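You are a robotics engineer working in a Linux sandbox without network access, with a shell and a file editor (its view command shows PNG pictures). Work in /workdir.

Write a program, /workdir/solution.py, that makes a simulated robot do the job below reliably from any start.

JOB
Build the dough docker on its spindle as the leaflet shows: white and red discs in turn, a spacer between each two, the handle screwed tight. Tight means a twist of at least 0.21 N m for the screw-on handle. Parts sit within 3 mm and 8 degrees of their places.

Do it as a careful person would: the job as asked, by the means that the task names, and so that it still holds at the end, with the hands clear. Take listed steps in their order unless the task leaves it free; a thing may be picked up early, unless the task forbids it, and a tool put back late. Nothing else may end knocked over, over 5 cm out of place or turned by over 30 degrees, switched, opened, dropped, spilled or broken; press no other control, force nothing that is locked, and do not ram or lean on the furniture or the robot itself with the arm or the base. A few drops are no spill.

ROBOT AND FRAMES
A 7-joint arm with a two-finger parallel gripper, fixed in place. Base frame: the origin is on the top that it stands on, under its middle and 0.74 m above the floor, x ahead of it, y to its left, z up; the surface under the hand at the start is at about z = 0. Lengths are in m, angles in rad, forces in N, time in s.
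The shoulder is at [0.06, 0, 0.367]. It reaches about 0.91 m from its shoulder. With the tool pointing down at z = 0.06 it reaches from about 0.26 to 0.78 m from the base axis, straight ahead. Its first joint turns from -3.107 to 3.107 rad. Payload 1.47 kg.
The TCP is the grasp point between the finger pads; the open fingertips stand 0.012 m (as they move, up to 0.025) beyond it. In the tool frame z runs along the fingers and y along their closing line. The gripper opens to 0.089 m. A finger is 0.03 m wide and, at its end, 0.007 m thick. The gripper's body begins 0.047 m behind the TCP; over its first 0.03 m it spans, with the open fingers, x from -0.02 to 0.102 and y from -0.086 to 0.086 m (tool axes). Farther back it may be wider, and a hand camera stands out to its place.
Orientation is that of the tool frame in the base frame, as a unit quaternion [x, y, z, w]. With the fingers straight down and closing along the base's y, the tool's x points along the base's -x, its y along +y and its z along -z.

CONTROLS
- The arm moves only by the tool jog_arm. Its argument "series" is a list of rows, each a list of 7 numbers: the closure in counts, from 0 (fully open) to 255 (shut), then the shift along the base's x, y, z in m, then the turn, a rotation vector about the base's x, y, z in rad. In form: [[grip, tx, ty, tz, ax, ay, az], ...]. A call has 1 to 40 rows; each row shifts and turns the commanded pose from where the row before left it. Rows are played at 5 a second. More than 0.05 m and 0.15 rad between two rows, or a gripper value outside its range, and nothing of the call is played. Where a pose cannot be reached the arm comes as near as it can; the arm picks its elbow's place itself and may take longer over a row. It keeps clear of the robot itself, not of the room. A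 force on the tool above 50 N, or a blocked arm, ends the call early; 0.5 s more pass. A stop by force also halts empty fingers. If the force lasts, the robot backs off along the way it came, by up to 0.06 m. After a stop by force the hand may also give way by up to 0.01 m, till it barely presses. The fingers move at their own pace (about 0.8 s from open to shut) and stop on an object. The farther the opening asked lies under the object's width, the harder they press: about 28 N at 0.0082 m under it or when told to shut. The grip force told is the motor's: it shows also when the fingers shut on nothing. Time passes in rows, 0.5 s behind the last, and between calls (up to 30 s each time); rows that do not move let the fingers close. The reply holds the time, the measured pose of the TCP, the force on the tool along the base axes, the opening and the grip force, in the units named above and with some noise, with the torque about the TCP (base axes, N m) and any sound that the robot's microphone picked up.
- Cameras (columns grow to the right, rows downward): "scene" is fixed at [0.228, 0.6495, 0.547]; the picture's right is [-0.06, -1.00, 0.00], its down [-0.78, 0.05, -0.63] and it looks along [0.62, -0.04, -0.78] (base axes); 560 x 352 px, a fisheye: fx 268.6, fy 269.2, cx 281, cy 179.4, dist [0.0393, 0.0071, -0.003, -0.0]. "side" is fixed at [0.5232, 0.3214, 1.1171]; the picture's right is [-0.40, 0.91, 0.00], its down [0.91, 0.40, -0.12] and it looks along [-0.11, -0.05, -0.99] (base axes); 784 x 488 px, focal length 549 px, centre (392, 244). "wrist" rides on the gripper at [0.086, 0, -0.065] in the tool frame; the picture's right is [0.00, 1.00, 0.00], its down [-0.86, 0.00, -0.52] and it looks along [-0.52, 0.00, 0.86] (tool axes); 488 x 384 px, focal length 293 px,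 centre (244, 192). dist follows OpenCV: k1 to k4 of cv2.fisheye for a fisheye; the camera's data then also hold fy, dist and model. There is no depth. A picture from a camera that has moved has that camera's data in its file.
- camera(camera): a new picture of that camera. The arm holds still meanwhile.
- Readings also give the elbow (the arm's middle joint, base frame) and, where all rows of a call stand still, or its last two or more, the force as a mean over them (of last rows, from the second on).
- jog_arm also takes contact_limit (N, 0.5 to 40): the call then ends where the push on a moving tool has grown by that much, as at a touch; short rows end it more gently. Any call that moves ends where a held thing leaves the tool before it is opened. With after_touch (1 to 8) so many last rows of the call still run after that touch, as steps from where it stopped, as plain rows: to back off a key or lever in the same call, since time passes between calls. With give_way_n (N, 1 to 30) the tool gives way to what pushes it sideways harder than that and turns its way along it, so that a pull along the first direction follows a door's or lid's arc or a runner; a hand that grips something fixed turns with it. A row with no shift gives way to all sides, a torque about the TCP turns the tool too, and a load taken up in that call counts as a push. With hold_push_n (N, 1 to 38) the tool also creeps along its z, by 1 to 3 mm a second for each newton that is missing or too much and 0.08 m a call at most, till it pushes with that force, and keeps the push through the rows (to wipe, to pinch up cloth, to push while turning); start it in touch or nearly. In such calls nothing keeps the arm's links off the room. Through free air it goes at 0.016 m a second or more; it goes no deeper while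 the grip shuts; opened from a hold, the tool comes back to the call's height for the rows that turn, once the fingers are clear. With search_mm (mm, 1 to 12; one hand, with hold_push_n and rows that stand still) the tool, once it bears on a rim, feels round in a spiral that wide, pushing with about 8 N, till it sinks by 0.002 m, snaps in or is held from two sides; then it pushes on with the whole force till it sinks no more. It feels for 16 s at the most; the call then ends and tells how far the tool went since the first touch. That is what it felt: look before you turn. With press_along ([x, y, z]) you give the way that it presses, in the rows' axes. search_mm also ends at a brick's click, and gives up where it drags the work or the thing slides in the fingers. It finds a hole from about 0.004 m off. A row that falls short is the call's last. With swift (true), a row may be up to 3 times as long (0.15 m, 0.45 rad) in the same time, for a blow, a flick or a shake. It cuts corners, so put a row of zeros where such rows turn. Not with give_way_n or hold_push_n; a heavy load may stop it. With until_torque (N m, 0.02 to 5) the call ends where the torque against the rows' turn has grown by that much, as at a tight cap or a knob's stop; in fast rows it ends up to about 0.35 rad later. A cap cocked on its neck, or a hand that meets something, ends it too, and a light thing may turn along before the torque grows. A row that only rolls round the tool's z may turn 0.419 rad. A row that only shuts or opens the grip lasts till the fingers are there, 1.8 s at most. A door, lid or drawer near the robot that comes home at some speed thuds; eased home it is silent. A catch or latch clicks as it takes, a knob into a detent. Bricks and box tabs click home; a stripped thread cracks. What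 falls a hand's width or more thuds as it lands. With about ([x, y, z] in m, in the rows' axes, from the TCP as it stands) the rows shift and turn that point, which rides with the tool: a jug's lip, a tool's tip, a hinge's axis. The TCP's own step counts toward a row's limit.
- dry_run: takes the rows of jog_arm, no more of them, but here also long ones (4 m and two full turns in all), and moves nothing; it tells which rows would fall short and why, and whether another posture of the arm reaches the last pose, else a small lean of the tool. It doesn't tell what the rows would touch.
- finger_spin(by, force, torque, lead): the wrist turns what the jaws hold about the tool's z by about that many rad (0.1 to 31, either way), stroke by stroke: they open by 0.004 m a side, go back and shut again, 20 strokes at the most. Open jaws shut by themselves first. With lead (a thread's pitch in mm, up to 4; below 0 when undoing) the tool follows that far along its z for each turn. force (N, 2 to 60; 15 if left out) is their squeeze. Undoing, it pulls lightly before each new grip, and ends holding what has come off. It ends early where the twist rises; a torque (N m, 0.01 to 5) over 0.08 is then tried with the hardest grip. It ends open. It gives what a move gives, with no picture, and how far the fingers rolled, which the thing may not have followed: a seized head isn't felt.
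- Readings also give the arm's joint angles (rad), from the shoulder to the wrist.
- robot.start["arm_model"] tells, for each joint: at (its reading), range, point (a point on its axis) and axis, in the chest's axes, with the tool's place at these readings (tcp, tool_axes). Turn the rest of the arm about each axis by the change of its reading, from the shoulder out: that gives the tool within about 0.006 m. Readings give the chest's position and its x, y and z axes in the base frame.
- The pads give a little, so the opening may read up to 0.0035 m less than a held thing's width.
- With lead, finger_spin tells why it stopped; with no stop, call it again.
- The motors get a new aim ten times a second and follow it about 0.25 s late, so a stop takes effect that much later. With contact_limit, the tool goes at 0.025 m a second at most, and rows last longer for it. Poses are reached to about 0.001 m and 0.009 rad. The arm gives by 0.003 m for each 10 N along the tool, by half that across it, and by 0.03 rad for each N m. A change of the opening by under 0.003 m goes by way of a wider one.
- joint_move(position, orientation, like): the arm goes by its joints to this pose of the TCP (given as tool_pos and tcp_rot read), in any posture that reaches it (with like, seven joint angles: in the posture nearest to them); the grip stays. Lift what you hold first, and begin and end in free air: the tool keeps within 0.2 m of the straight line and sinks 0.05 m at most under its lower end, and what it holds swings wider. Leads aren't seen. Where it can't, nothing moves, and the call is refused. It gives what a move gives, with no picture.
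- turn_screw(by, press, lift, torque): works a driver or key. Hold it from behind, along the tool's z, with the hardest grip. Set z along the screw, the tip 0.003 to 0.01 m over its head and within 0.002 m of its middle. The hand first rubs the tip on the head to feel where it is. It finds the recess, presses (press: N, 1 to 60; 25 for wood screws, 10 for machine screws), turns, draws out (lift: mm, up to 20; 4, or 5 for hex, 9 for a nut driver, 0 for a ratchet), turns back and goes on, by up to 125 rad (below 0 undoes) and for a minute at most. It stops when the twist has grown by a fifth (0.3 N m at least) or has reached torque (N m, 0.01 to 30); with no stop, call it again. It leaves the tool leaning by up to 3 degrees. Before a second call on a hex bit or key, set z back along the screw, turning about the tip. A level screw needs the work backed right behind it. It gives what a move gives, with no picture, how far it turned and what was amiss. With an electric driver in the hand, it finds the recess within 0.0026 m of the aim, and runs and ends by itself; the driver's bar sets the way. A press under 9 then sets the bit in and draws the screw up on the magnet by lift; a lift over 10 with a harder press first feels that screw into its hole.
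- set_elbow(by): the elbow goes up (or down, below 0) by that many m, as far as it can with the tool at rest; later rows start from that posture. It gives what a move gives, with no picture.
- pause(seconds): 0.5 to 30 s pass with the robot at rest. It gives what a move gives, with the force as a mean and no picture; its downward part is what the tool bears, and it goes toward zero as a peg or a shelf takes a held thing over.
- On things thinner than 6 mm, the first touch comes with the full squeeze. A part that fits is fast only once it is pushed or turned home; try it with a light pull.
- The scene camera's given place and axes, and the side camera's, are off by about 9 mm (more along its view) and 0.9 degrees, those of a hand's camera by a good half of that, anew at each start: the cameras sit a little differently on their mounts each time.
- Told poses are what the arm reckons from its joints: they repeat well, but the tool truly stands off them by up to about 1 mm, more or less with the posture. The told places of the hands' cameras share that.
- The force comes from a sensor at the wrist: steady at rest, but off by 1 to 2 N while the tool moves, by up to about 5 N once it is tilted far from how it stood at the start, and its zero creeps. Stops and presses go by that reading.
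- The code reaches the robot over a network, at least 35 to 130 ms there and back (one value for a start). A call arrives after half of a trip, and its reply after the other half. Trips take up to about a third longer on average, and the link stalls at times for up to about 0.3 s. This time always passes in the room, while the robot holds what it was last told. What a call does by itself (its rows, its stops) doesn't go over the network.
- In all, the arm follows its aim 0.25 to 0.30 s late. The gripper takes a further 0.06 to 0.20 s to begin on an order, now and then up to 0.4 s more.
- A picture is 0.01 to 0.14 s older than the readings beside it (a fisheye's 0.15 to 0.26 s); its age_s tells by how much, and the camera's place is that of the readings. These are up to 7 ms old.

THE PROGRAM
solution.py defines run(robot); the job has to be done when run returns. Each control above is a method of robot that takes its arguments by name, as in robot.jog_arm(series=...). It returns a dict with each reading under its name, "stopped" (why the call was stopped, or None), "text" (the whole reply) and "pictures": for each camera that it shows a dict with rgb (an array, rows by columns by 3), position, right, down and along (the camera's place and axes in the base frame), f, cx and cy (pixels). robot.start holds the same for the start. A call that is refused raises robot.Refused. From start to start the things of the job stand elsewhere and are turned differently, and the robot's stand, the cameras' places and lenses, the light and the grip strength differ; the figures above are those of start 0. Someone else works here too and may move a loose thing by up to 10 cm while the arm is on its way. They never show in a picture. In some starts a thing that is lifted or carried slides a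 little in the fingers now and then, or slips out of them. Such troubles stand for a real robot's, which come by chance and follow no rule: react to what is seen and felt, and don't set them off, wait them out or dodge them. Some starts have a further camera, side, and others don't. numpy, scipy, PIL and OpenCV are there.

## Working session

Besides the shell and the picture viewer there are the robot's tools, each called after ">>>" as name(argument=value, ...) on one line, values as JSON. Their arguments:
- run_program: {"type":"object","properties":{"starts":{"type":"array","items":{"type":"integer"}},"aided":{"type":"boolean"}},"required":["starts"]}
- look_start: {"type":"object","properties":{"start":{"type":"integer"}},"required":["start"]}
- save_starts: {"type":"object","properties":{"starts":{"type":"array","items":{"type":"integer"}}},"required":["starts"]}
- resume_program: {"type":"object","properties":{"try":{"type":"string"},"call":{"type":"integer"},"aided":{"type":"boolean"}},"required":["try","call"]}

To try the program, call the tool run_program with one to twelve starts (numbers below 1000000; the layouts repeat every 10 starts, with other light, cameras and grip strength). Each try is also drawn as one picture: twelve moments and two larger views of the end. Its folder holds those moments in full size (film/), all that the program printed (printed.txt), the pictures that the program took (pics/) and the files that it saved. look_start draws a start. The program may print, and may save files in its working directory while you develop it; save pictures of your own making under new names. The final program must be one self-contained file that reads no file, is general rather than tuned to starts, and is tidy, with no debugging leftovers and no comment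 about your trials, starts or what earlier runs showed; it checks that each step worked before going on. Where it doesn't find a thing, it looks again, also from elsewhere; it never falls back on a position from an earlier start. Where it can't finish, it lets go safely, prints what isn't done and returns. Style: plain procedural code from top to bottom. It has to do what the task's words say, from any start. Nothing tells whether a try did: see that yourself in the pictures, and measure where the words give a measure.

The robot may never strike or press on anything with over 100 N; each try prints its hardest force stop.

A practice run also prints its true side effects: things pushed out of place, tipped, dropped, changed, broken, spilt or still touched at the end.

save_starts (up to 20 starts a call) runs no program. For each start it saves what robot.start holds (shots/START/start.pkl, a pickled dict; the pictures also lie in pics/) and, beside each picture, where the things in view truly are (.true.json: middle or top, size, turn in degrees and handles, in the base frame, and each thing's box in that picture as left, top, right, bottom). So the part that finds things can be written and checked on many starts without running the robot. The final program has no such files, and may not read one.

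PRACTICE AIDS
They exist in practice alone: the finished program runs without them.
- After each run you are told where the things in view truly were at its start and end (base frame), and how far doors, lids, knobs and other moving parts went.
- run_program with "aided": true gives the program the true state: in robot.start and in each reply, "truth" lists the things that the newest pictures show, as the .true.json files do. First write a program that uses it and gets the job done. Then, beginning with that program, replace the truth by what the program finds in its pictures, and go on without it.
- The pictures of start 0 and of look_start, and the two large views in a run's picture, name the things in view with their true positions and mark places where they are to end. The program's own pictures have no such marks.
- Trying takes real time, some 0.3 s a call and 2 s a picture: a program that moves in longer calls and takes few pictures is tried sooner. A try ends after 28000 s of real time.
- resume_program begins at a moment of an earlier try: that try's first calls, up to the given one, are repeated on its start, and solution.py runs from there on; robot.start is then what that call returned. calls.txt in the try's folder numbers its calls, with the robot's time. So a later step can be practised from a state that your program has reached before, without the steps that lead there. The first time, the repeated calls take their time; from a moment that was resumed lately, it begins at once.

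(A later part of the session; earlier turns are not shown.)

>>> run_program(starts=[200,311,422,533,644,755,866,977,1088,1199])

```text
start 200: the program ran to its end; ended at 542 s after 223 calls; force stops 0; side effects: none; picture: runs/019_start200/film.png
truly, at the start (base frame, m): pin disc middle [0.312, 0.36, 0.006], turned -101.0 degrees; spacer ring middle [0.213, 0.181, 0.005], turned -119.0 degrees; pin disc middle [0.506, 0.317, 0.006], turned -117.0 degrees; spacer ring middle [0.165, 0.123, 0.005], turned -118.0 degrees; pin disc middle [0.621, 0.335, 0.006], turned -93.0 degrees; spacer ring middle [0.262, 0.125, 0.005], turned -102.0 degrees; pin disc middle [0.484, 0.432, 0.006], turned -72.0 degrees; spacer ring middle [0.318, 0.09, 0.005], turned -153.0 degrees; pin disc middle [0.567, 0.526, 0.006], turned -49.0 degrees; spacer ring middle [0.37, -0.019, 0.005], turned -158.0 degrees; pin disc middle [0.7, 0.42, 0.006], turned -9.0 degrees; screw-on handle middle [0.274, -0.107, 0.039], turned -102.0 degrees; docker spindle middle [0.396, 0.212, 0.12], turned -135.0 degrees; granite holder middle [0.396, 0.212, 0.028], turned -135.0 degrees
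truly, at the end (base frame, m): pin disc middle [0.396, 0.212, 0.139], turned -47.0 degrees; spacer ring middle [0.396, 0.212, 0.15], turned -117.0 degrees; pin disc middle [0.395, 0.212, 0.161], turned -47.0 degrees; spacer ring middle [0.395, 0.212, 0.194], turned -31.0 degrees; pin disc middle [0.396, 0.212, 0.095], turned -137.0 degrees; spacer ring middle [0.396, 0.212, 0.172], turned -82.0 degrees; pin disc middle [0.396, 0.212, 0.117], turned 130.0 degrees; spacer ring middle [0.396, 0.212, 0.106], turned -126.0 degrees; pin disc middle [0.396, 0.212, 0.183], turned -47.0 degrees; spacer ring middle [0.396, 0.212, 0.128], turned -86.0 degrees; pin disc middle [0.396, 0.212, 0.205], turned 42.0 degrees; screw-on handle middle [0.396, 0.212, 0.249], turned -89.0 degrees; docker spindle middle [0.396, 0.212, 0.12], turned -137.0 degrees; granite holder middle [0.396, 0.212, 0.028], turned -135.0 degrees; leaflet middle [0.657, 0.131, 0.133], turned -132.0 degrees
Done: all discs and spacers are on the spindle and the handle is tight.

start 311: the program ran to its end; ended at 612 s after 262 calls; force stops 0; side effects: none; picture: runs/019_start311/film.png
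truly, at the start (base frame, m): pin disc middle [0.36, -0.349, 0.006], turned 155.0 degrees; spacer ring middle [0.186, -0.24, 0.005], turned 168.0 degrees; pin disc middle [0.331, -0.494, 0.006], turned 137.0 degrees; spacer ring middle [0.159, -0.149, 0.005], turned 114.0 degrees; pin disc middle [0.28, -0.604, 0.006], turned 152.0 degrees; spacer ring middle [0.245, -0.159, 0.005], turned 106.0 degrees; pin disc middle [0.484, -0.479, 0.006], turned -148.0 degrees; spacer ring middle [0.085, -0.335, 0.005], turned 153.0 degrees; pin disc middle [0.374, -0.576, 0.006], turned -120.0 degrees; spacer ring middle [0.0, -0.267, 0.005], turned 160.0 degrees; pin disc middle [0.389, -0.733, 0.006], turned -81.0 degrees; screw-on handle middle [-0.002, -0.363, 0.039], turned 168.0 degrees; docker spindle middle [0.212, -0.396, 0.12], turned 135.0 degrees; leaflet middle [-0.067, -0.54, 0.133], turned 137.0 degrees; granite holder middle [0.212, -0.396, 0.028], turned 135.0 degrees
truly, at the end (base frame, m): pin disc middle [0.212, -0.395, 0.183], turned -136.0 degrees; spacer ring middle [0.212, -0.395, 0.15], turned -148.0 degrees; pin disc middle [0.213, -0.396, 0.161], turned 135.0 degrees; spacer ring middle [0.213, -0.395, 0.194], turned -50.0 degrees; pin disc middle [0.212, -0.396, 0.095], turned 134.0 degrees; spacer ring middle [0.213, -0.396, 0.172], turned 151.0 degrees; pin disc middle [0.212, -0.396, 0.117], turned -135.0 degrees; spacer ring middle [0.213, -0.396, 0.128], turned -61.0 degrees; pin disc middle [0.213, -0.396, 0.139], turned -135.0 degrees; spacer ring middle [0.213, -0.395, 0.106], turned -126.0 degrees; pin disc middle [0.213, -0.396, 0.205], turned -45.0 degrees; screw-on handle middle [0.212, -0.396, 0.249], turned 156.0 degrees;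 docker spindle middle [0.212, -0.396, 0.12], turned 135.0 degrees; granite holder middle [0.212, -0.396, 0.028], turned 135.0 degrees; leaflet middle [-0.067, -0.54, 0.133], turned 137.0 degrees
Done: all discs and spacers are on the spindle and the handle is tight.

start 422: the program ran to its end; ended at 577 s after 257 calls; force stops 0; side effects: none; picture: runs/019_start422/film.png
truly, at the start (base frame, m): pin disc middle [0.4, -0.381, 0.006], turned 150.0 degrees; spacer ring middle [0.286, -0.304, 0.005], turned 148.0 degrees; pin disc middle [0.281, -0.544, 0.006], turned 153.0 degrees; spacer ring middle [0.175, -0.179, 0.005], turned 113.0 degrees; pin disc middle [0.326, -0.627, 0.006], turned 161.0 degrees; spacer ring middle [-0.028, -0.238, 0.005], turned 140.0 degrees; pin disc middle [0.353, -0.479, 0.006], turned 171.0 degrees; spacer ring middle [0.164, -0.257, 0.005], turned 112.0 degrees; pin disc middle [0.521, -0.514, 0.006], turned -172.0 degrees; spacer ring middle [0.011, -0.322, 0.005], turned 167.0 degrees; pin disc middle [0.338, -0.757, 0.006], turned -98.0 degrees; screw-on handle middle [-0.085, -0.31, 0.039], turned 103.0 degrees; docker spindle middle [0.212, -0.396, 0.12], turned 135.0 degrees; leaflet middle [-0.02, -0.606, 0.133], turned 126.0 degrees; granite holder middle [0.212, -0.396, 0.028], turned 135.0 degrees
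truly, at the end (base frame, m): pin disc middle [0.212, -0.395, 0.139], turned 135.0 degrees; spacer ring middle [0.212, -0.396, 0.172], turned 57.0 degrees; pin disc middle [0.212, -0.396, 0.117], turned 135.0 degrees; spacer ring middle [0.212, -0.395, 0.194], turned 134.0 degrees; pin disc middle [0.212, -0.396, 0.095], turned 135.0 degrees; spacer ring middle [0.212, -0.395, 0.15], turned -175.0 degrees; pin disc middle [0.212, -0.395, 0.161], turned 45.0 degrees; spacer ring middle [0.212, -0.396, 0.128], turned 89.0 degrees; pin disc middle [0.212, -0.396, 0.183], turned 135.0 degrees; spacer ring middle [0.212, -0.396, 0.106], turned -165.0 degrees; pin disc middle [0.212, -0.396, 0.205], turned -136.0 degrees; screw-on handle middle [0.212, -0.396, 0.249], turned 94.0 degrees; docker spindle middle [0.212, -0.396, 0.12], turned 135.0 degrees; granite holder middle [0.212, -0.396, 0.028], turned 135.0 degrees; leaflet middle [-0.02, -0.606, 0.133], turned 126.0 degrees
Done: all discs and spacers are on the spindle and the handle is tight.

start 533: the program ran to its end; ended at 560 s after 234 calls; force stops 0; side effects: none; picture: runs/019_start533/film.png
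truly, at the start (base frame, m): pin disc middle [0.407, -0.392, 0.006], turned 145.0 degrees; spacer ring middle [0.283, -0.246, 0.005], turned 159.0 degrees; pin disc middle [0.331, -0.5, 0.006], turned 135.0 degrees; spacer ring middle [0.211, -0.148, 0.005], turned 108.0 degrees; pin disc middle [0.354, -0.601, 0.006], turned -179.0 degrees; spacer ring middle [0.138, -0.199, 0.005], turned 153.0 degrees; pin disc middle [0.491, -0.441, 0.006], turned -155.0 degrees; spacer ring middle [0.133, -0.295, 0.005], turned 133.0 degrees; pin disc middle [0.535, -0.562, 0.006], turned -101.0 degrees; spacer ring middle [0.032, -0.313, 0.005], turned 171.0 degrees; pin disc middle [0.446, -0.654, 0.006], turned -90.0 degrees; screw-on handle middle [-0.063, -0.295, 0.039], turned 103.0 degrees; docker spindle middle [0.212, -0.396, 0.12], turned 135.0 degrees; granite holder middle [0.212, -0.396, 0.028], turned 135.0 degrees; leaflet middle [0.119, -0.624, 0.133], turned 143.0 degrees
truly, at the end (base frame, m): pin disc middle [0.212, -0.396, 0.095], turned 134.0 degrees; spacer ring middle [0.212, -0.396, 0.128], turned 145.0 degrees; pin disc middle [0.212, -0.396, 0.117], turned 134.0 degrees; spacer ring middle [0.212, -0.396, 0.194], turned 152.0 degrees; pin disc middle [0.212, -0.396, 0.139], turned 44.0 degrees; spacer ring middle [0.212, -0.396, 0.172], turned -163.0 degrees; pin disc middle [0.213, -0.396, 0.161], turned -136.0 degrees; spacer ring middle [0.212, -0.396, 0.15], turned 109.0 degrees; pin disc middle [0.212, -0.396, 0.183], turned 134.0 degrees; spacer ring middle [0.212, -0.397, 0.106], turned -149.0 degrees; pin disc middle [0.212, -0.396, 0.205], turned -136.0 degrees; screw-on handle middle [0.212, -0.396, 0.249], turned 85.0 degrees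; docker spindle middle [0.212, -0.396, 0.12], turned 134.0 degrees; granite holder middle [0.212, -0.396, 0.028], turned 135.0 degrees; leaflet middle [0.119, -0.624, 0.133], turned 143.0 degrees
Done: all discs and spacers are on the spindle and the handle is tight.

start 644: the program ran to its end; ended at 562 s after 237 calls; force stops 0; side effects: none; picture: runs/019_start644/film.png
truly, at the start (base frame, m): pin disc middle [0.377, 0.367, 0.006], turned 128.0 degrees; spacer ring middle [0.37, 0.479, 0.005], turned 94.0 degrees; pin disc middle [0.24, 0.283, 0.006], turned 128.0 degrees; spacer ring middle [0.265, 0.585, 0.005], turned 102.0 degrees; pin disc middle [0.185, 0.179, 0.006], turned 124.0 degrees; spacer ring middle [0.253, 0.671, 0.005], turned 73.0 degrees; pin disc middle [0.372, 0.178, 0.006], turned -175.0 degrees; spacer ring middle [0.161, 0.554, 0.005], turned 130.0 degrees; pin disc middle [0.287, 0.087, 0.006], turned -163.0 degrees; spacer ring middle [0.182, 0.645, 0.005], turned 114.0 degrees; pin disc middle [0.178, 0.053, 0.006], turned -146.0 degrees; screw-on handle middle [0.07, 0.689, 0.039], turned 80.0 degrees; docker spindle middle [0.22, 0.42, 0.12], turned 90.0 degrees; leaflet middle [-0.051, 0.443, 0.133], turned 81.0 degrees; granite holder middle [0.22, 0.42, 0.028], turned 90.0 degrees
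truly, at the end (base frame, m): pin disc middle [0.22, 0.42, 0.095], turned 178.0 degrees; spacer ring middle [0.22, 0.42, 0.106], turned 103.0 degrees; pin disc middle [0.22, 0.42, 0.117], turned -2.0 degrees; spacer ring middle [0.22, 0.42, 0.128], turned 168.0 degrees; pin disc middle [0.22, 0.42, 0.183], turned 178.0 degrees; spacer ring middle [0.22, 0.419, 0.194], turned 71.0 degrees; pin disc middle [0.22, 0.42, 0.161], turned 178.0 degrees; spacer ring middle [0.22, 0.42, 0.172], turned 106.0 degrees; pin disc middle [0.22, 0.42, 0.139], turned -92.0 degrees; spacer ring middle [0.22, 0.42, 0.15], turned 136.0 degrees; pin disc middle [0.22, 0.42, 0.205], turned -92.0 degrees; screw-on handle middle [0.22, 0.42, 0.249], turned 26.0 degrees; docker spindle middle [0.22, 0.42, 0.12], turned 89.0 degrees; granite holder middle [0.22, 0.42, 0.028], turned 90.0 degrees; leaflet middle [-0.051, 0.443, 0.133], turned 81.0 degrees
Done: all discs and spacers are on the spindle and the handle is tight.

start 755: the program ran to its end; ended at 625 s after 252 calls; force stops 0; side effects: none; picture: runs/019_start755/film.png
truly, at the start (base frame, m): pin disc middle [0.346, 0.296, 0.006], turned 83.0 degrees; spacer ring middle [0.279, 0.561, 0.005], turned 72.0 degrees; pin disc middle [0.215, 0.277, 0.006], turned 80.0 degrees; spacer ring middle [0.385, 0.595, 0.005], turned 105.0 degrees; pin disc middle [0.163, 0.176, 0.006], turned 130.0 degrees; spacer ring middle [0.316, 0.642, 0.005], turned 112.0 degrees; pin disc middle [0.321, 0.171, 0.006], turned 137.0 degrees; spacer ring middle [0.192, 0.577, 0.005], turned 85.0 degrees; pin disc middle [0.285, 0.043, 0.006], turned 169.0 degrees; spacer ring middle [0.231, 0.665, 0.005], turned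 107.0 degrees; pin disc middle [0.164, 0.083, 0.006], turned -180.0 degrees; screw-on handle middle [0.285, 0.757, 0.039], turned 90.0 degrees; docker spindle middle [0.22, 0.42, 0.12], turned 90.0 degrees; granite holder middle [0.22, 0.42, 0.028], turned 90.0 degrees; leaflet middle [-0.053, 0.429, 0.133], turned 104.0 degrees
truly, at the end (base frame, m): pin disc middle [0.22, 0.42, 0.095], turned -92.0 degrees; spacer ring middle [0.219, 0.42, 0.15], turned 137.0 degrees; pin disc middle [0.22, 0.42, 0.117], turned 87.0 degrees; spacer ring middle [0.22, 0.42, 0.194], turned 116.0 degrees; pin disc middle [0.22, 0.42, 0.183], turned 87.0 degrees; spacer ring middle [0.22, 0.42, 0.128], turned -179.0 degrees; pin disc middle [0.22, 0.42, 0.161], turned 177.0 degrees; spacer ring middle [0.219, 0.419, 0.106], turned -48.0 degrees; pin disc middle [0.22, 0.42, 0.139], turned -93.0 degrees; spacer ring middle [0.22, 0.42, 0.172], turned 125.0 degrees; pin disc middle [0.22, 0.42, 0.205], turned -93.0 degrees; screw-on handle middle [0.22, 0.42, 0.249], turned 110.0 degrees; docker spindle middle [0.22, 0.42, 0.12], turned 87.0 degrees; granite holder middle [0.22, 0.42, 0.028], turned 90.0 degrees; leaflet middle [-0.053, 0.429, 0.133], turned 104.0 degrees
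Done: all discs and spacers are on the spindle and the handle is tight.

start 866: the program ran to its end; ended at 551 s after 234 calls; force stops 0; side effects: none; picture: runs/019_start866/film.png
truly, at the start (base frame, m): pin disc middle [0.531, 0.01, 0.006], turned -154.0 degrees; spacer ring middle [0.415, 0.021, 0.005], turned 156.0 degrees; pin disc middle [0.586, -0.099, 0.006], turned 173.0 degrees; spacer ring middle [0.291, -0.101, 0.005], turned -180.0 degrees; pin disc middle [0.639, -0.195, 0.006], turned -116.0 degrees; spacer ring middle [0.194, 0.05, 0.005], turned -155.0 degrees; pin disc middle [0.636, 0.016, 0.006], turned -117.0 degrees; spacer ring middle [0.299, -0.188, 0.005], turned -169.0 degrees; pin disc middle [0.736, -0.018, 0.006], turned -81.0 degrees; spacer ring middle [0.218, -0.141, 0.005], turned -173.0 degrees; pin disc middle [0.778, -0.27, 0.006], turned -45.0 degrees; screw-on handle middle [0.127, -0.273, 0.039], turned 179.0 degrees; leaflet middle [0.5, -0.376, 0.133], turned 178.0 degrees; docker spindle middle [0.43, -0.13, 0.12], turned -180.0 degrees
truly, at the end (base frame, m): pin disc middle [0.43, -0.13, 0.183], turned -180.0 degrees; spacer ring middle [0.43, -0.13, 0.172], turned 70.0 degrees; pin disc middle [0.43, -0.13, 0.161], turned 180.0 degrees; spacer ring middle [0.43, -0.13, 0.128], turned -154.0 degrees; pin disc middle [0.43, -0.13, 0.139], turned -91.0 degrees; spacer ring middle [0.43, -0.13, 0.194], turned -157.0 degrees; pin disc middle [0.43, -0.13, 0.117], turned -91.0 degrees; spacer ring middle [0.43, -0.131, 0.106], turned -166.0 degrees; pin disc middle [0.43, -0.131, 0.095], turned -90.0 degrees; spacer ring middle [0.429, -0.131, 0.15], turned -132.0 degrees; pin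 disc middle [0.43, -0.13, 0.205], turned -90.0 degrees; screw-on handle middle [0.43, -0.13, 0.249], turned -170.0 degrees; docker spindle middle [0.43, -0.13, 0.12], turned -180.0 degrees; granite holder middle [0.43, -0.13, 0.028], turned -180.0 degrees; leaflet middle [0.5, -0.376, 0.133], turned 178.0 degrees
Done: all discs and spacers are on the spindle and the handle is tight.

start 977: the program ran to its end; ended at 615 s after 273 calls; force stops 0; side effects: none; picture: runs/019_start977/film.png
truly, at the start (base frame, m): pin disc middle [0.551, -0.265, 0.006], turned 150.0 degrees; spacer ring middle [0.478, -0.114, 0.005], turned 139.0 degrees; pin disc middle [0.411, -0.383, 0.006], turned 159.0 degrees; spacer ring middle [0.361, -0.069, 0.005], turned 100.0 degrees; pin disc middle [0.46, -0.493, 0.006], turned 169.0 degrees; spacer ring middle [0.244, 0.017, 0.005], turned 118.0 degrees; pin disc middle [0.583, -0.373, 0.006], turned 175.0 degrees; spacer ring middle [0.301, -0.134, 0.005], turned 102.0 degrees; pin disc middle [0.675, -0.466, 0.006], turned -150.0 degrees; spacer ring middle [0.262, -0.06, 0.005], turned 151.0 degrees; pin disc middle [0.488, -0.594, 0.006], turned -139.0 degrees; screw-on handle middle [0.162, -0.193, 0.039], turned 140.0 degrees; docker spindle middle [0.353, -0.255, 0.12], turned 135.0 degrees; granite holder middle [0.353, -0.255, 0.028], turned 135.0 degrees; leaflet middle [0.108, -0.414, 0.133], turned 120.0 degrees
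truly, at the end (base frame, m): pin disc middle [0.354, -0.254, 0.139], turned 134.0 degrees; spacer ring middle [0.354, -0.254, 0.15], turned 179.0 degrees; pin disc middle [0.354, -0.255, 0.161], turned -46.0 degrees; spacer ring middle [0.354, -0.255, 0.128], turned 74.0 degrees; pin disc middle [0.354, -0.254, 0.095], turned 134.0 degrees; spacer ring middle [0.354, -0.254, 0.194], turned 69.0 degrees; pin disc middle [0.354, -0.255, 0.117], turned -46.0 degrees; spacer ring middle [0.354, -0.255, 0.106], turned 83.0 degrees; pin disc middle [0.354, -0.254, 0.183], turned 134.0 degrees; spacer ring middle [0.354, -0.255, 0.172], turned 103.0 degrees; pin disc middle [0.354, -0.255, 0.205], turned -135.0 degrees; screw-on handle middle [0.354, -0.254, 0.249], turned 69.0 degrees; docker spindle middle [0.354, -0.254, 0.12], turned 135.0 degrees; granite holder middle [0.354, -0.255, 0.028], turned 135.0 degrees; leaflet middle [0.108, -0.414, 0.133], turned 120.0 degrees
Done: all discs and spacers are on the spindle and the handle is tight.

start 1088: the program ran to its end; ended at 558 s after 232 calls; force stops 0; side effects: none; picture: runs/019_start1088/film.png
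truly, at the start (base frame, m): pin disc middle [0.583, -0.002, 0.006], turned 152.0 degrees; spacer ring middle [0.308, -0.027, 0.005], turned 170.0 degrees; pin disc middle [0.57, -0.109, 0.006], turned -168.0 degrees; spacer ring middle [0.251, -0.007, 0.005], turned 149.0 degrees; pin disc middle [0.667, -0.211, 0.006], turned -133.0 degrees; spacer ring middle [0.227, -0.072, 0.005], turned -141.0 degrees; pin disc middle [0.687, 0.02, 0.006], turned -98.0 degrees; spacer ring middle [0.309, -0.211, 0.005], turned -180.0 degrees; pin disc middle [0.78, 0.023, 0.006], turned -109.0 degrees; spacer ring middle [0.24, -0.135, 0.005], turned 178.0 degrees; pin disc middle [0.768, -0.109, 0.006], turned -65.0 degrees; screw-on handle middle [0.112, -0.268, 0.039], turned 169.0 degrees; docker spindle middle [0.43, -0.13, 0.12], turned -180.0 degrees; granite holder middle [0.43, -0.13, 0.028], turned -180.0 degrees; leaflet middle [0.512, -0.41, 0.133], turned -172.0 degrees
truly, at the end (base frame, m): pin disc middle [0.43, -0.131, 0.095], turned 179.0 degrees; spacer ring middle [0.43, -0.13, 0.128], turned -145.0 degrees; pin disc middle [0.43, -0.13, 0.117], turned 179.0 degrees; spacer ring middle [0.43, -0.13, 0.172], turned -166.0 degrees; pin disc middle [0.43, -0.13, 0.139], turned 179.0 degrees; spacer ring middle [0.43, -0.13, 0.194], turned -101.0 degrees; pin disc middle [0.43, -0.13, 0.161], turned -91.0 degrees; spacer ring middle [0.43, -0.13, 0.106], turned -149.0 degrees; pin disc middle [0.43, -0.13, 0.183], turned 179.0 degrees; spacer ring middle [0.43, -0.13, 0.15], turned 179.0 degrees; pin disc middle [0.43, -0.13, 0.205], turned -91.0 degrees; screw-on handle middle [0.43, -0.13, 0.249], turned -131.0 degrees; docker spindle middle [0.43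, -0.13, 0.12], turned 179.0 degrees; granite holder middle [0.43, -0.13, 0.028], turned -180.0 degrees; leaflet middle [0.512, -0.41, 0.133], turned -172.0 degrees
Done: all discs and spacers are on the spindle and the handle is tight.

start 1199: the program ran to its end; ended at 618 s after 269 calls; force stops 0; side effects: none; picture: runs/019_start1199/film.png
truly, at the start (base frame, m): pin disc middle [0.288, 0.27, 0.006], turned 97.0 degrees; spacer ring middle [0.4, 0.495, 0.005], turned 56.0 degrees; pin disc middle [0.123, 0.27, 0.006], turned 114.0 degrees; spacer ring middle [0.348, 0.625, 0.005], turned 94.0 degrees; pin disc middle [0.175, 0.175, 0.006], turned 136.0 degrees; spacer ring middle [0.345, 0.723, 0.005], turned 101.0 degrees; pin disc middle [0.387, 0.188, 0.006], turned -168.0 degrees; spacer ring middle [0.098, 0.436, 0.005], turned 87.0 degrees; pin disc middle [0.271, 0.113, 0.006], turned 153.0 degrees; spacer ring middle [0.219, 0.586, 0.005], turned 96.0 degrees; pin disc middle [0.155, 0.084, 0.006], turned -177.0 degrees; screw-on handle middle [0.18, 0.709, 0.039], turned 117.0 degrees; docker spindle middle [0.22, 0.42, 0.12], turned 90.0 degrees; granite holder middle [0.22, 0.42, 0.028], turned 90.0 degrees
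truly, at the end (base frame, m): pin disc middle [0.22, 0.419, 0.095], turned 88.0 degrees; spacer ring middle [0.22, 0.42, 0.15], turned 99.0 degrees; pin disc middle [0.22, 0.42, 0.161], turned 178.0 degrees; spacer ring middle [0.22, 0.42, 0.106], turned 122.0 degrees; pin disc middle [0.22, 0.42, 0.183], turned 89.0 degrees; spacer ring middle [0.22, 0.419, 0.194], turned 133.0 degrees; pin disc middle [0.22, 0.42, 0.117], turned 179.0 degrees; spacer ring middle [0.22, 0.419, 0.172], turned 176.0 degrees; pin disc middle [0.22, 0.42, 0.139], turned 178.0 degrees; spacer ring middle [0.22, 0.42, 0.128], turned 134.0 degrees; pin disc middle [0.22, 0.42, 0.205], turned -91.0 degrees; screw-on handle middle [0.22, 0.42, 0.249], turned 30.0 degrees; docker spindle middle [0.22, 0.42, 0.12], turned 89.0 degrees; granite holder middle [0.22, 0.42, 0.028], turned 90.0 degrees; leaflet middle [-0.052, 0.471, 0.133], turned 89.0 degrees
Done: all discs and spacers are on the spindle and the handle is tight.
```

```bash
cd /workdir/runs && ls 019_start200 019_start200/film | head -40; tail -25 019_start200/calls.txt | cut -c1-420
```

```text
019_start200:
calls.txt
film
film.png
pics
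printed.txt
solution.py

019_start200/film:
00_0s.png
01_29s.png
02_57s.png
03_83s.png
04_107s.png
05_128s.png
06_161s.png
07_189s.png
08_238s.png
09_297s.png
10_351s.png
11_542s.png
199 346.1 s jog_arm
200 347.4 s jog_arm
201 347.4 s camera
202 347.6 s dry_run
203 351.4 s jog_arm
204 351.5 s camera
205 352.8 s jog_arm
206 356.7 s jog_arm
207 358.3 s jog_arm
208 360.3 s jog_arm
209 364.1 s jog_arm
210 364.2 s camera
211 365.3 s jog_arm
212 367.0 s jog_arm
213 368.2 s pause
214 369.3 s jog_arm
215 433.7 s finger_spin
216 434.7 s jog_arm
217 494.8 s finger_spin
218 495.8 s jog_arm
219 535.6 s finger_spin
220 536.9 s jog_arm
221 538.7 s jog_arm
222 540.7 s jog_arm
223 541.9 s jog_arm
```

View /workdir/runs/019_start977/film.png

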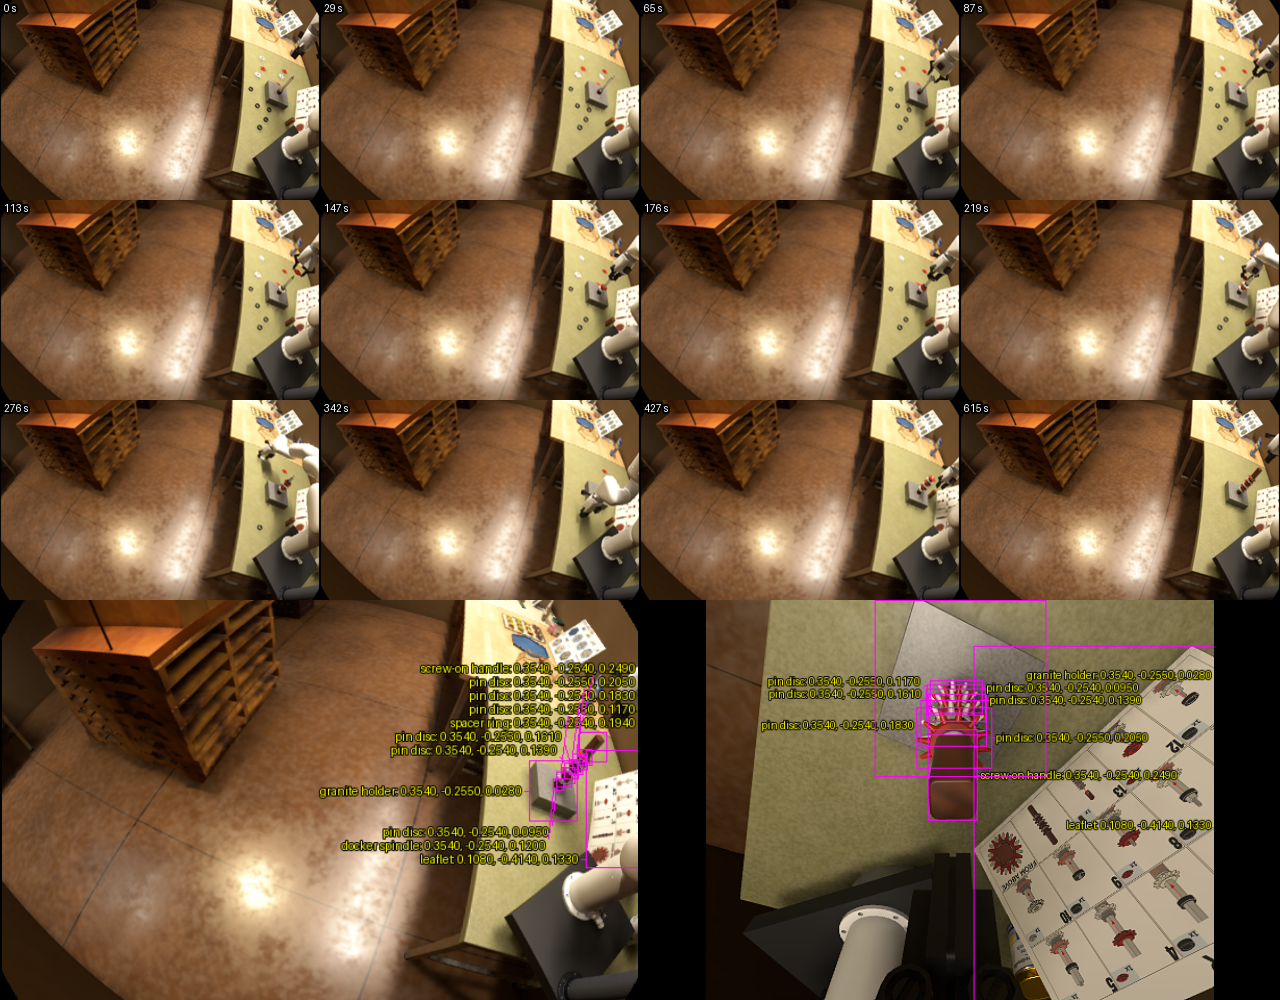

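```bash
cd /workdir/runs && ls 019_start977/pics | head -8; cat 019_start977/pics/$(ls 019_start977/pics | grep json | sed -n 8p) | head -c 900; echo; for d in 019_*; do echo $d $(ls $d/pics/*.png | wc -l); awk '{c=$4; s=s (c=="jog_arm"?"j":c=="camera"?"C":c=="dry_run"?"d":c=="joint_move"?"M":c=="finger_spin"?"S":c=="pause"?"p":"?")} END{print s}' $d/calls.txt; done
```

```text
000_scene.json
000_scene.png
000_side.json
000_side.png
000_wrist.json
000_wrist.png
003_wrist.json
003_wrist.png
{"position": [0.5704, -0.1707, 0.4489], "right": [-0.3251, -0.9457, 0.0023], "down": [-0.9457, 0.3251, 0.0011], "along": [-0.0017, -0.0019, -1.0], "f": 293.3, "cx": 244.0, "cy": 192.0, "age_s": 0.027}
019_start1088 49
MjCjCjCjCjCjCjCjCjCdjCjjjjjdjCdjCjjjjjCjjjjjjCdjCjjjjjCjjjjjjCdjCjjjjjCjjjjjjCdjCjjjjjCjjjjjjCdjCjjjjjCjjjjjjCjMdjCjjjjjCjjjjjjCdjCjjjjjCjjjjjjCdjCjjjjjCjjjjjjCdjCjjjjjCjjjjjjCdjCjjjjjCjjjjjjCjMdjCjjjjjCjjjjjjCdjCjjjjjCjjpjSjSjSjjjj
019_start1199 51
MjCjCjCjCjCjCjCjCjCdjCjjjjjCjjjjjjCjMdjCjjjjjCjjjjjjCdjCjjjjjCjjjjjjCdjCjjjjjCjjjjjjCdjCjjjjjCjjjjjjCdjCjjjjjCjjjjjjCjMdjCjjjjjCjjjjjjCdjCjjjjjCjjjjjjCjMdjCjjjjjCjjpjjdjCjjjjjCjjjjjjCjMdjCjjjjjCjjjjjjCjMdjCjjjjjjpjjjMdjCjjjjjCjjjjjjCjMdjCjjjjjjpjjdjCjjjjjCjjpjSjSjSjjjj
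019_start200 47
MjCjCjCjCjCjCjCjCjCdjCjjjjjCjjjjjjCdjCjjjjjCjjjjjjCjMdjCjjjjjCjjjjjjCjMdjCjjjjjCjjjjjjCdjCjjjjjCjjjjjjCdjCjjjjjCjjjjjjCdjCjjjjjCjjjjjjCjMdjCjjjjjCjjjjjjCdjCjjjjjCjjjjjjCdjCjjjjjCjjjjjjCdjCjjjjjCjjjjjjCdjCjjjjjCjjpjSjSjSjjjj
019_start311 52
MjCjCjCjCjCjCjCjCjCdjCjjjjjCjjjjjjCdjCjjjjjdjCdjCjjjjjCjjjjjjCdjCjjjjjCjjjjjjCdjCjjjjjCjjjjjjCjMdjCjjjjjCjjjjjjCdjCjjjjjCjjjjjjCjMdjCjjjjjCjjjjjjCdjCjjjjjCjjjjjjCdjCjjjjjCjjpjjdjCjjjjjCjjjjjjCjMdjCjjjjjCjjjjjjCdjCjjjjjjpjjjMdjCjjjjjCjjjjjjCdjCjjjjjCjjpjSjSjSjjjj
019_start422 50
MjCjCjCjCjCjCjCjCjCdjCjjjjjdjCdjCjjjjjCjjjpjjjjjCdjCjjjjjCjjjjjjCdjCjjjjjCjjjjjjCdjCjjjjjCjjjjjjCdjCjjjjjCjjjjjjCdjCjjjjjCjjjjjjCjMdjCjjjjjCjjjjjjCjMdjCjjjjjCjjjjjjCjMdjCjjjjjCjjjjjjCdjCjjjjjCjjjpjjpjjjjjCdjCjjjjjjpjjjMdjCjjjjjCjjjjjjCdjCjjjjjCjjpjSjSjSjjjj
019_start533 47
MjCjCjCjCjCjCjCjCjCdjCjjjjjCjjjjjjCdjCjjjjjCjjjjjjCdjCjjjjjCjjjjjjCdjCjjjjjCjjjpjjjjjCdjCjjjjjCjjjjjjCjMdjCjjjjjCjjjjjjCjMdjCjjjjjCjjjjjjCdjCjjjjjCjjjjjjCdjCjjjjjCjjjpjjpjjjjjCjMdjCjjjjjCjjjjjjCdjCjjjjjCjjjjjjCjMdjCjjjjjCjjpjSjSjSjjjj
019_start644 48
MjCjCjCjCjCjCjCjCjCdjCjjjjjCjjjjjjCjMdjCjjjjjCjjjjjjCdjCjjjjjCjjjjjjCdjCjjjjjCjjjjjjCjMdjCjjjjjCjjjjjjCdjCjjjjjCjjjjjjCdjCjjjjjCjjjjjjCdjCjjjjjCjjjjjjCdjCjjjjjCjjjjjjCdjCjjjjjCjjjjjjCdjCjjjjjjpjjjMdjCjjjjjCjjjjjjCjMdjCjjjjjCjjpjSjSjSjjjj
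019_start755 49
MjCjCjCjCjCjCjCjCjCdjCjjjjjCjjjjjjCdjCjjjjjCjjjjjjCdjCjjjjjCjjjjjjCdjCjjjjjCjjjjjjCdjCjjjjjCjjjjjjCdjCjjjjjCjjjjjjCdjCjjjjjCjjjjjjCdjCjjjjjCjjjjjjCdjCjjjjjCjjjjjjCdjCjjjjjCjjjpjjjjjCjMdjCjjjjjjpjjjMdjCjjjjjCjjjjjjCjMdjCjjjjjjpjjjMdjCjjjjjCjjpjSjSjSjjjj
019_start866 49
MjCjCjCjCjCjCjCjCjCdjCjjjjjCjjjjjjCdjCjjjjjjMdjCdjCjjjjjCjjjjjjCjMdjCjjjjjCjjjjjjCdjCjjjjjCjjjjjjCjMdjCjjjjjCjjjjjjCdjCjjjjjCjjjjjjCdjCjjjjjCjjjjjjCdjCjjjjjCjjjjjjCdjCjjjjjCjjjjjjCdjCjjjjjCjjjjjjCdjCjjjjjCjjjjjjCdjCjjjjjCjjpjSjSjSjjjj
019_start977 54
MjCjCjCjCjCjCjCjCjCMdjCjjjjjCjjjjjjCdjCjjjjjCjjjjjjCdjCjjjjjCjjjjjjCdjCjjjjjCjjjjjjCjMdjCjjjjjCjjjjjjCdjCjjjjjCjjjjjjCdjCjjjjjCjjjjjjCdjCjjjjjCjjjjjjCjMdjCjjjjjpjCdjCjjjjjCjjjjjjCjMdjCjjjjjjMdjCdjCjjjjjCjjjjjjCjMdjCjjjjjpjCdjCjjjjjCjjjjjjCdjCjjjjjjpjjdjCjjjjjCjjpjSjSjSjjjj
```

```bash
cd /workdir && cat src/g_pick.py
```

```text
# ---------------------------------------------------------------- picking up and putting down

def compose(a, b):
    return a[0] + a[1] @ b[0], a[1] @ b[1]


def inverse(pose):
    return -pose[0] @ pose[1], pose[1].T


def near(a, b, distance, angle):
    return np.linalg.norm(a[0] - b[0]) < distance and np.linalg.norm(turn_vector(a[1] @ b[1].T)) < angle


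def forget(w, part):
    w.parts = [other for other in w.parts if other is not part]


def known(w, kind):
    return [part for part in w.parts if NAME[part.kind] == NAME[kind]]


def search(w, kind, last_seen):
    """Looks from ever more places until a part of that kind shows."""
    poses = [overlook(last_seen, 0.28)] if last_seen is not None else []
    for pose in poses + ring_of_lookouts(w, 0.2, np.pi / 6) + ring_of_lookouts(w, 0.3):
        if known(w, kind):
            return
        view = look_from(w, pose)
        for floor in (0.0, HOLDER_TOP):
            take_stock(w, view, floor)
    if not known(w, kind):
        raise Trouble(f"no {NAME[kind]} was found")


def holding(w):
    """Whether the part is still in the fingers. If it has shifted between them, the grip no longer counts as firm."""
    if w.held and w.reading["stopped"]:
        note(w, w.robot.pause(seconds=0.7), 0.0)
    if w.held and w.reading["width"] < 0.008:
        dbg("  LOST", w.held.kind, w.pose[0])  #D
        w.held = None
    if w.held and abs(w.reading["width"] - GRIP_WIDTH[w.held.kind]) > 0.003:
        w.held.firm = False
    return w.held is not None


def release(w):
    set_fingers(w, max(w.reading["width"], GRIP_WIDTH[w.held.kind]) + 0.013)
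    w.held = None


def close_on(w, grip):
    """Goes down round the part, grips and lifts it. Returns whether the fingers closed on it."""
    part = grip.part
    move(w, [backed_off(grip.pose, STANDOFF - 0.01)])
    move(w, [grip.pose], contact_limit=5)
    dbg("  at grip: off", (w.pose[0] - grip.pose[0]) * 1000, w.reading["ft_force"])  #D
    if near(w.pose, grip.pose, 0.003, 0.05):
        p, axes = compose(inverse((w.pose[0], grip.pose[1])), part.pose)
        width = set_fingers(w, 0)
        dbg("  closed", w.reading["width"], w.reading["ft_force"])  #D
        if 0.6 * GRIP_WIDTH[part.kind] < width < GRIP_WIDTH[part.kind] + 0.005:
            firm = abs(grip.tilt) <= FIRM_TILT[part.kind]
            w.held = Record(kind=part.kind, pose=(p * [1, 0, 1], axes), width=width, firm=firm)
            if uprights(part, grip.yaw, grip.tilt):
                w.held.kind, w.held.pose = "handle", (w.held.pose[0], axes @ TOPPLE)
            forget(w, part)
            move(w, [(w.aim[0] + 0.004 * UP, w.aim[1]), grip.standoff], step=0.02)
            return True
        set_fingers(w, opening_for(part.kind))
    move(w, [grip.standoff])
    return False


def still_there(w, part):
    """Looks at the part from close by and updates its pose. Returns whether it shows."""
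    view = look(w)
    if any(seen is part for seen in take_stock(w, view, HOLDER_TOP * on_holder(w, part))):
        return True
    found = fit(view, part, ON_TABLE)
    dbg("  REFIT %.2f" % found.score)  #D
    part.pose = found.pose
    return found.score > 0.36


def pick(w, kind):
    """Finds a part of that kind, looks at it from close by and picks it up."""
    last_seen = None
    for _ in range(12):
        if abs(w.reading["joint angles"][2]) > 0.25:
            take_plain_posture(w)
        search(w, kind, last_seen)
        w.grip = counts(opening_for(kind))
        planned = plan_grip(w, known(w, kind))
        if planned is None:
            w.parts = [part for part in w.parts if NAME[part.kind] != NAME[kind]]
            continue
        part, last_seen = planned.part, planned.part.pose[0]
        dbg("pick", kind, part.pose[0], "twist %.2f tilt %.2f room %.3f cost %.2f" % (to_polar(planned.pose)[3], planned.tilt, planned.room, planned.cost))  #D
        travel(w, planned.standoff)
        if not still_there(w, part):
            dbg("  GONE")  #D
            forget(w, part)
            continue
        yaw = min(grip_yaws(part, planned.tilt), key=lambda yaw: abs(wrap(yaw - planned.yaw)))
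        grip = rate_grip(w, part, yaw, planned.tilt)
        if grip and grip.room > min(0.005, planned.room - 0.003) and near(grip.standoff, w.aim, 0.015, 0.15):
            if close_on(w, grip):
                return
    raise Trouble(f"a {NAME[kind]} couldn't be picked up")


def hand_for(w, foot, yaw, z):
    """The hand's pose that has the held part level, turned to `yaw`, with its underside z above the point `foot`."""
    return compose((foot + (z + HEIGHT[w.held.kind] / 2) * UP, about_z(yaw)), inverse(w.held.pose))


def resting_place(w):
    """The hand's poses over and on a nearby bare spot where the held part can be gripped anew from straight above."""
    spots = np.array([from_polar([r, az, 0, 0, 0, 0])[0] for r in np.arange(0.32, 0.66, 0.02)
                      for az in azimuth(w.spindle.pose[0]) + np.arange(-1.2, 1.2, 0.04)])
    room = np.minimum(table_margin(w, spots) + 0.02, np.minimum(room_at(w, spots), room_at(w, spots + 0.06 * UP)))
    cramped = np.maximum(RADIUS[w.held.kind] + 0.045 - room, 0)
    costs = np.linalg.norm(spots - w.aim[0] * [1, 1, 0], axis=1) + 15 * cramped
    camera_side = yaw_of(w.held.pose[1].T)
    twist = 0 if w.held.kind == "toppled" else to_polar(w.aim)[3] - camera_side
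    for spot in spots[np.argsort(costs)[:30]]:
        for by in (0, 0.5, -0.5, 1, -1, 1.6, -1.6, 2.2, -2.2):
            poses = [hand_for(w, spot, twist + azimuth(spot) + by, z) for z in (0.06, -0.002)]
            if all(in_reach(pose, 0.01) for pose in poses) and clearance(w, poses, opening_for(w.held.kind))[0] > 0.01:
                return poses
    raise Trouble(f"there is no room to put the {NAME[w.held.kind]} down")


def set_aside(w):
    above, down = resting_place(w)
    dbg("  set aside at", down[0])  #D
    travel(w, above)
    if holding(w):
        move(w, [down], contact_limit=3)
    if holding(w):
        p, axes = compose(down, w.held.pose)
        w.parts.append(Record(kind=w.held.kind, pose=(np.r_[p[:2], HEIGHT[w.held.kind] / 2], axes)))
        release(w)
        shift(w, 0.07 * UP, step=0.025)
```

```bash
cd /workdir && cat > w/seq.py <<'P'
import sys, glob, re
code = dict(jog_arm="j", camera="C", dry_run="d", joint_move="M", finger_spin="S", pause="p")
for d in sorted(glob.glob(f"runs/{sys.argv[1]}_*")):
    s = "".join(code.get(l.split()[3], "?") for l in open(d + "/calls.txt") if len(l.split()) > 3)
    out = []
    for m in re.finditer(r"d+[^d]*", s):
        seg = re.sub(r"j?M$", "", m.group())
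        seg = re.sub("^d+", "d", seg)
        if seg in ("djCjjjjjCjjjjjjC", "djCjjjjjCjjpjSjSjSjjjj", "djCjjjjjjpjj"): continue
        out.append(f"{m.start()+1}:{seg}")
    print(d, " ".join(out))
P
python w/seq.py 019; ls runs/019_start977/pics | grep png | tr '\n' ' '
```

```text
runs/019_start1088 20:djCjjjjj 28:djC
runs/019_start1199 154:djCjjjjjCjjpjj
runs/019_start200 
runs/019_start311 36:djCjjjjj 44:djC 163:djCjjjjjCjjpjj
runs/019_start422 20:djCjjjjj 28:djC 31:djCjjjjjCjjjpjjjjjC 184:djCjjjjjCjjjpjjpjjjjjC
runs/019_start533 68:djCjjjjjCjjjpjjjjjC 155:djCjjjjjCjjjpjjpjjjjjC
runs/019_start644 
runs/019_start755 164:djCjjjjjCjjjpjjjjjC
runs/019_start866 36:djCjjjjj 46:djC
runs/019_start977 153:djCjjjjjpjC 182:djCjjjjj 192:djC 213:djCjjjjjpjC
000_scene.png 000_side.png 000_wrist.png 003_wrist.png 006_wrist.png 009_wrist.png 011_wrist.png 014_wrist.png 016_wrist.png 018_wrist.png 021_wrist.png 023_wrist.png 028_wrist.png 036_wrist.png 045_wrist.png 048_wrist.png 056_wrist.png 065_wrist.png 069_wrist.png 077_wrist.png 085_wrist.png 089_wrist.png 096_wrist.png 104_wrist.png 110_wrist.png 117_wrist.png 125_wrist.png 128_wrist.png 136_wrist.png 144_wrist.png 147_wrist.png 154_wrist.png 162_wrist.png 165_wrist.png 172_wrist.png 180_wrist.png 185_wrist.png 194_wrist.png 197_wrist.png 204_wrist.png 212_wrist.png 217_wrist.png 228_wrist.png 231_wrist.png 238_wrist.png 245_wrist.png 251_wrist.png 259_wrist.png 262_wrist.png 269_wrist.png 277_wrist.png 280_wrist.png 293_wrist.png 299_wrist.png 
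```

```bash
cd /workdir && cat > w/sheet.py <<'P'
import sys, glob, cv2, numpy as np
d, out, calls = sys.argv[1], sys.argv[2], [int(a) for a in sys.argv[3:]]
cams = [int(l.split()[0]) for l in open(d + "/calls.txt") if l.split()[3:4] == ["camera"]]
pics = sorted(p for p in glob.glob(d + "/pics/*_wrist.png") if "000_" not in p)
ims = []
for c in calls:
    i = min(range(len(cams)), key=lambda k: abs(cams[k] - c))
    im = cv2.imread(pics[i]); cv2.putText(im, f"call {cams[i]}", (5, 20), 0, 0.7, (0, 255, 255), 2); ims.append(im)
while len(ims) % 3: ims.append(np.zeros_like(ims[0]))
cv2.imwrite(out, np.vstack([np.hstack(ims[i:i+3]) for i in range(0, len(ims), 3)]))
P
python w/sheet.py runs/019_start977 w/s977.png 155 163 166 215 223 226; grep -c . runs/019_start977/calls.txt
```

```text
273
```

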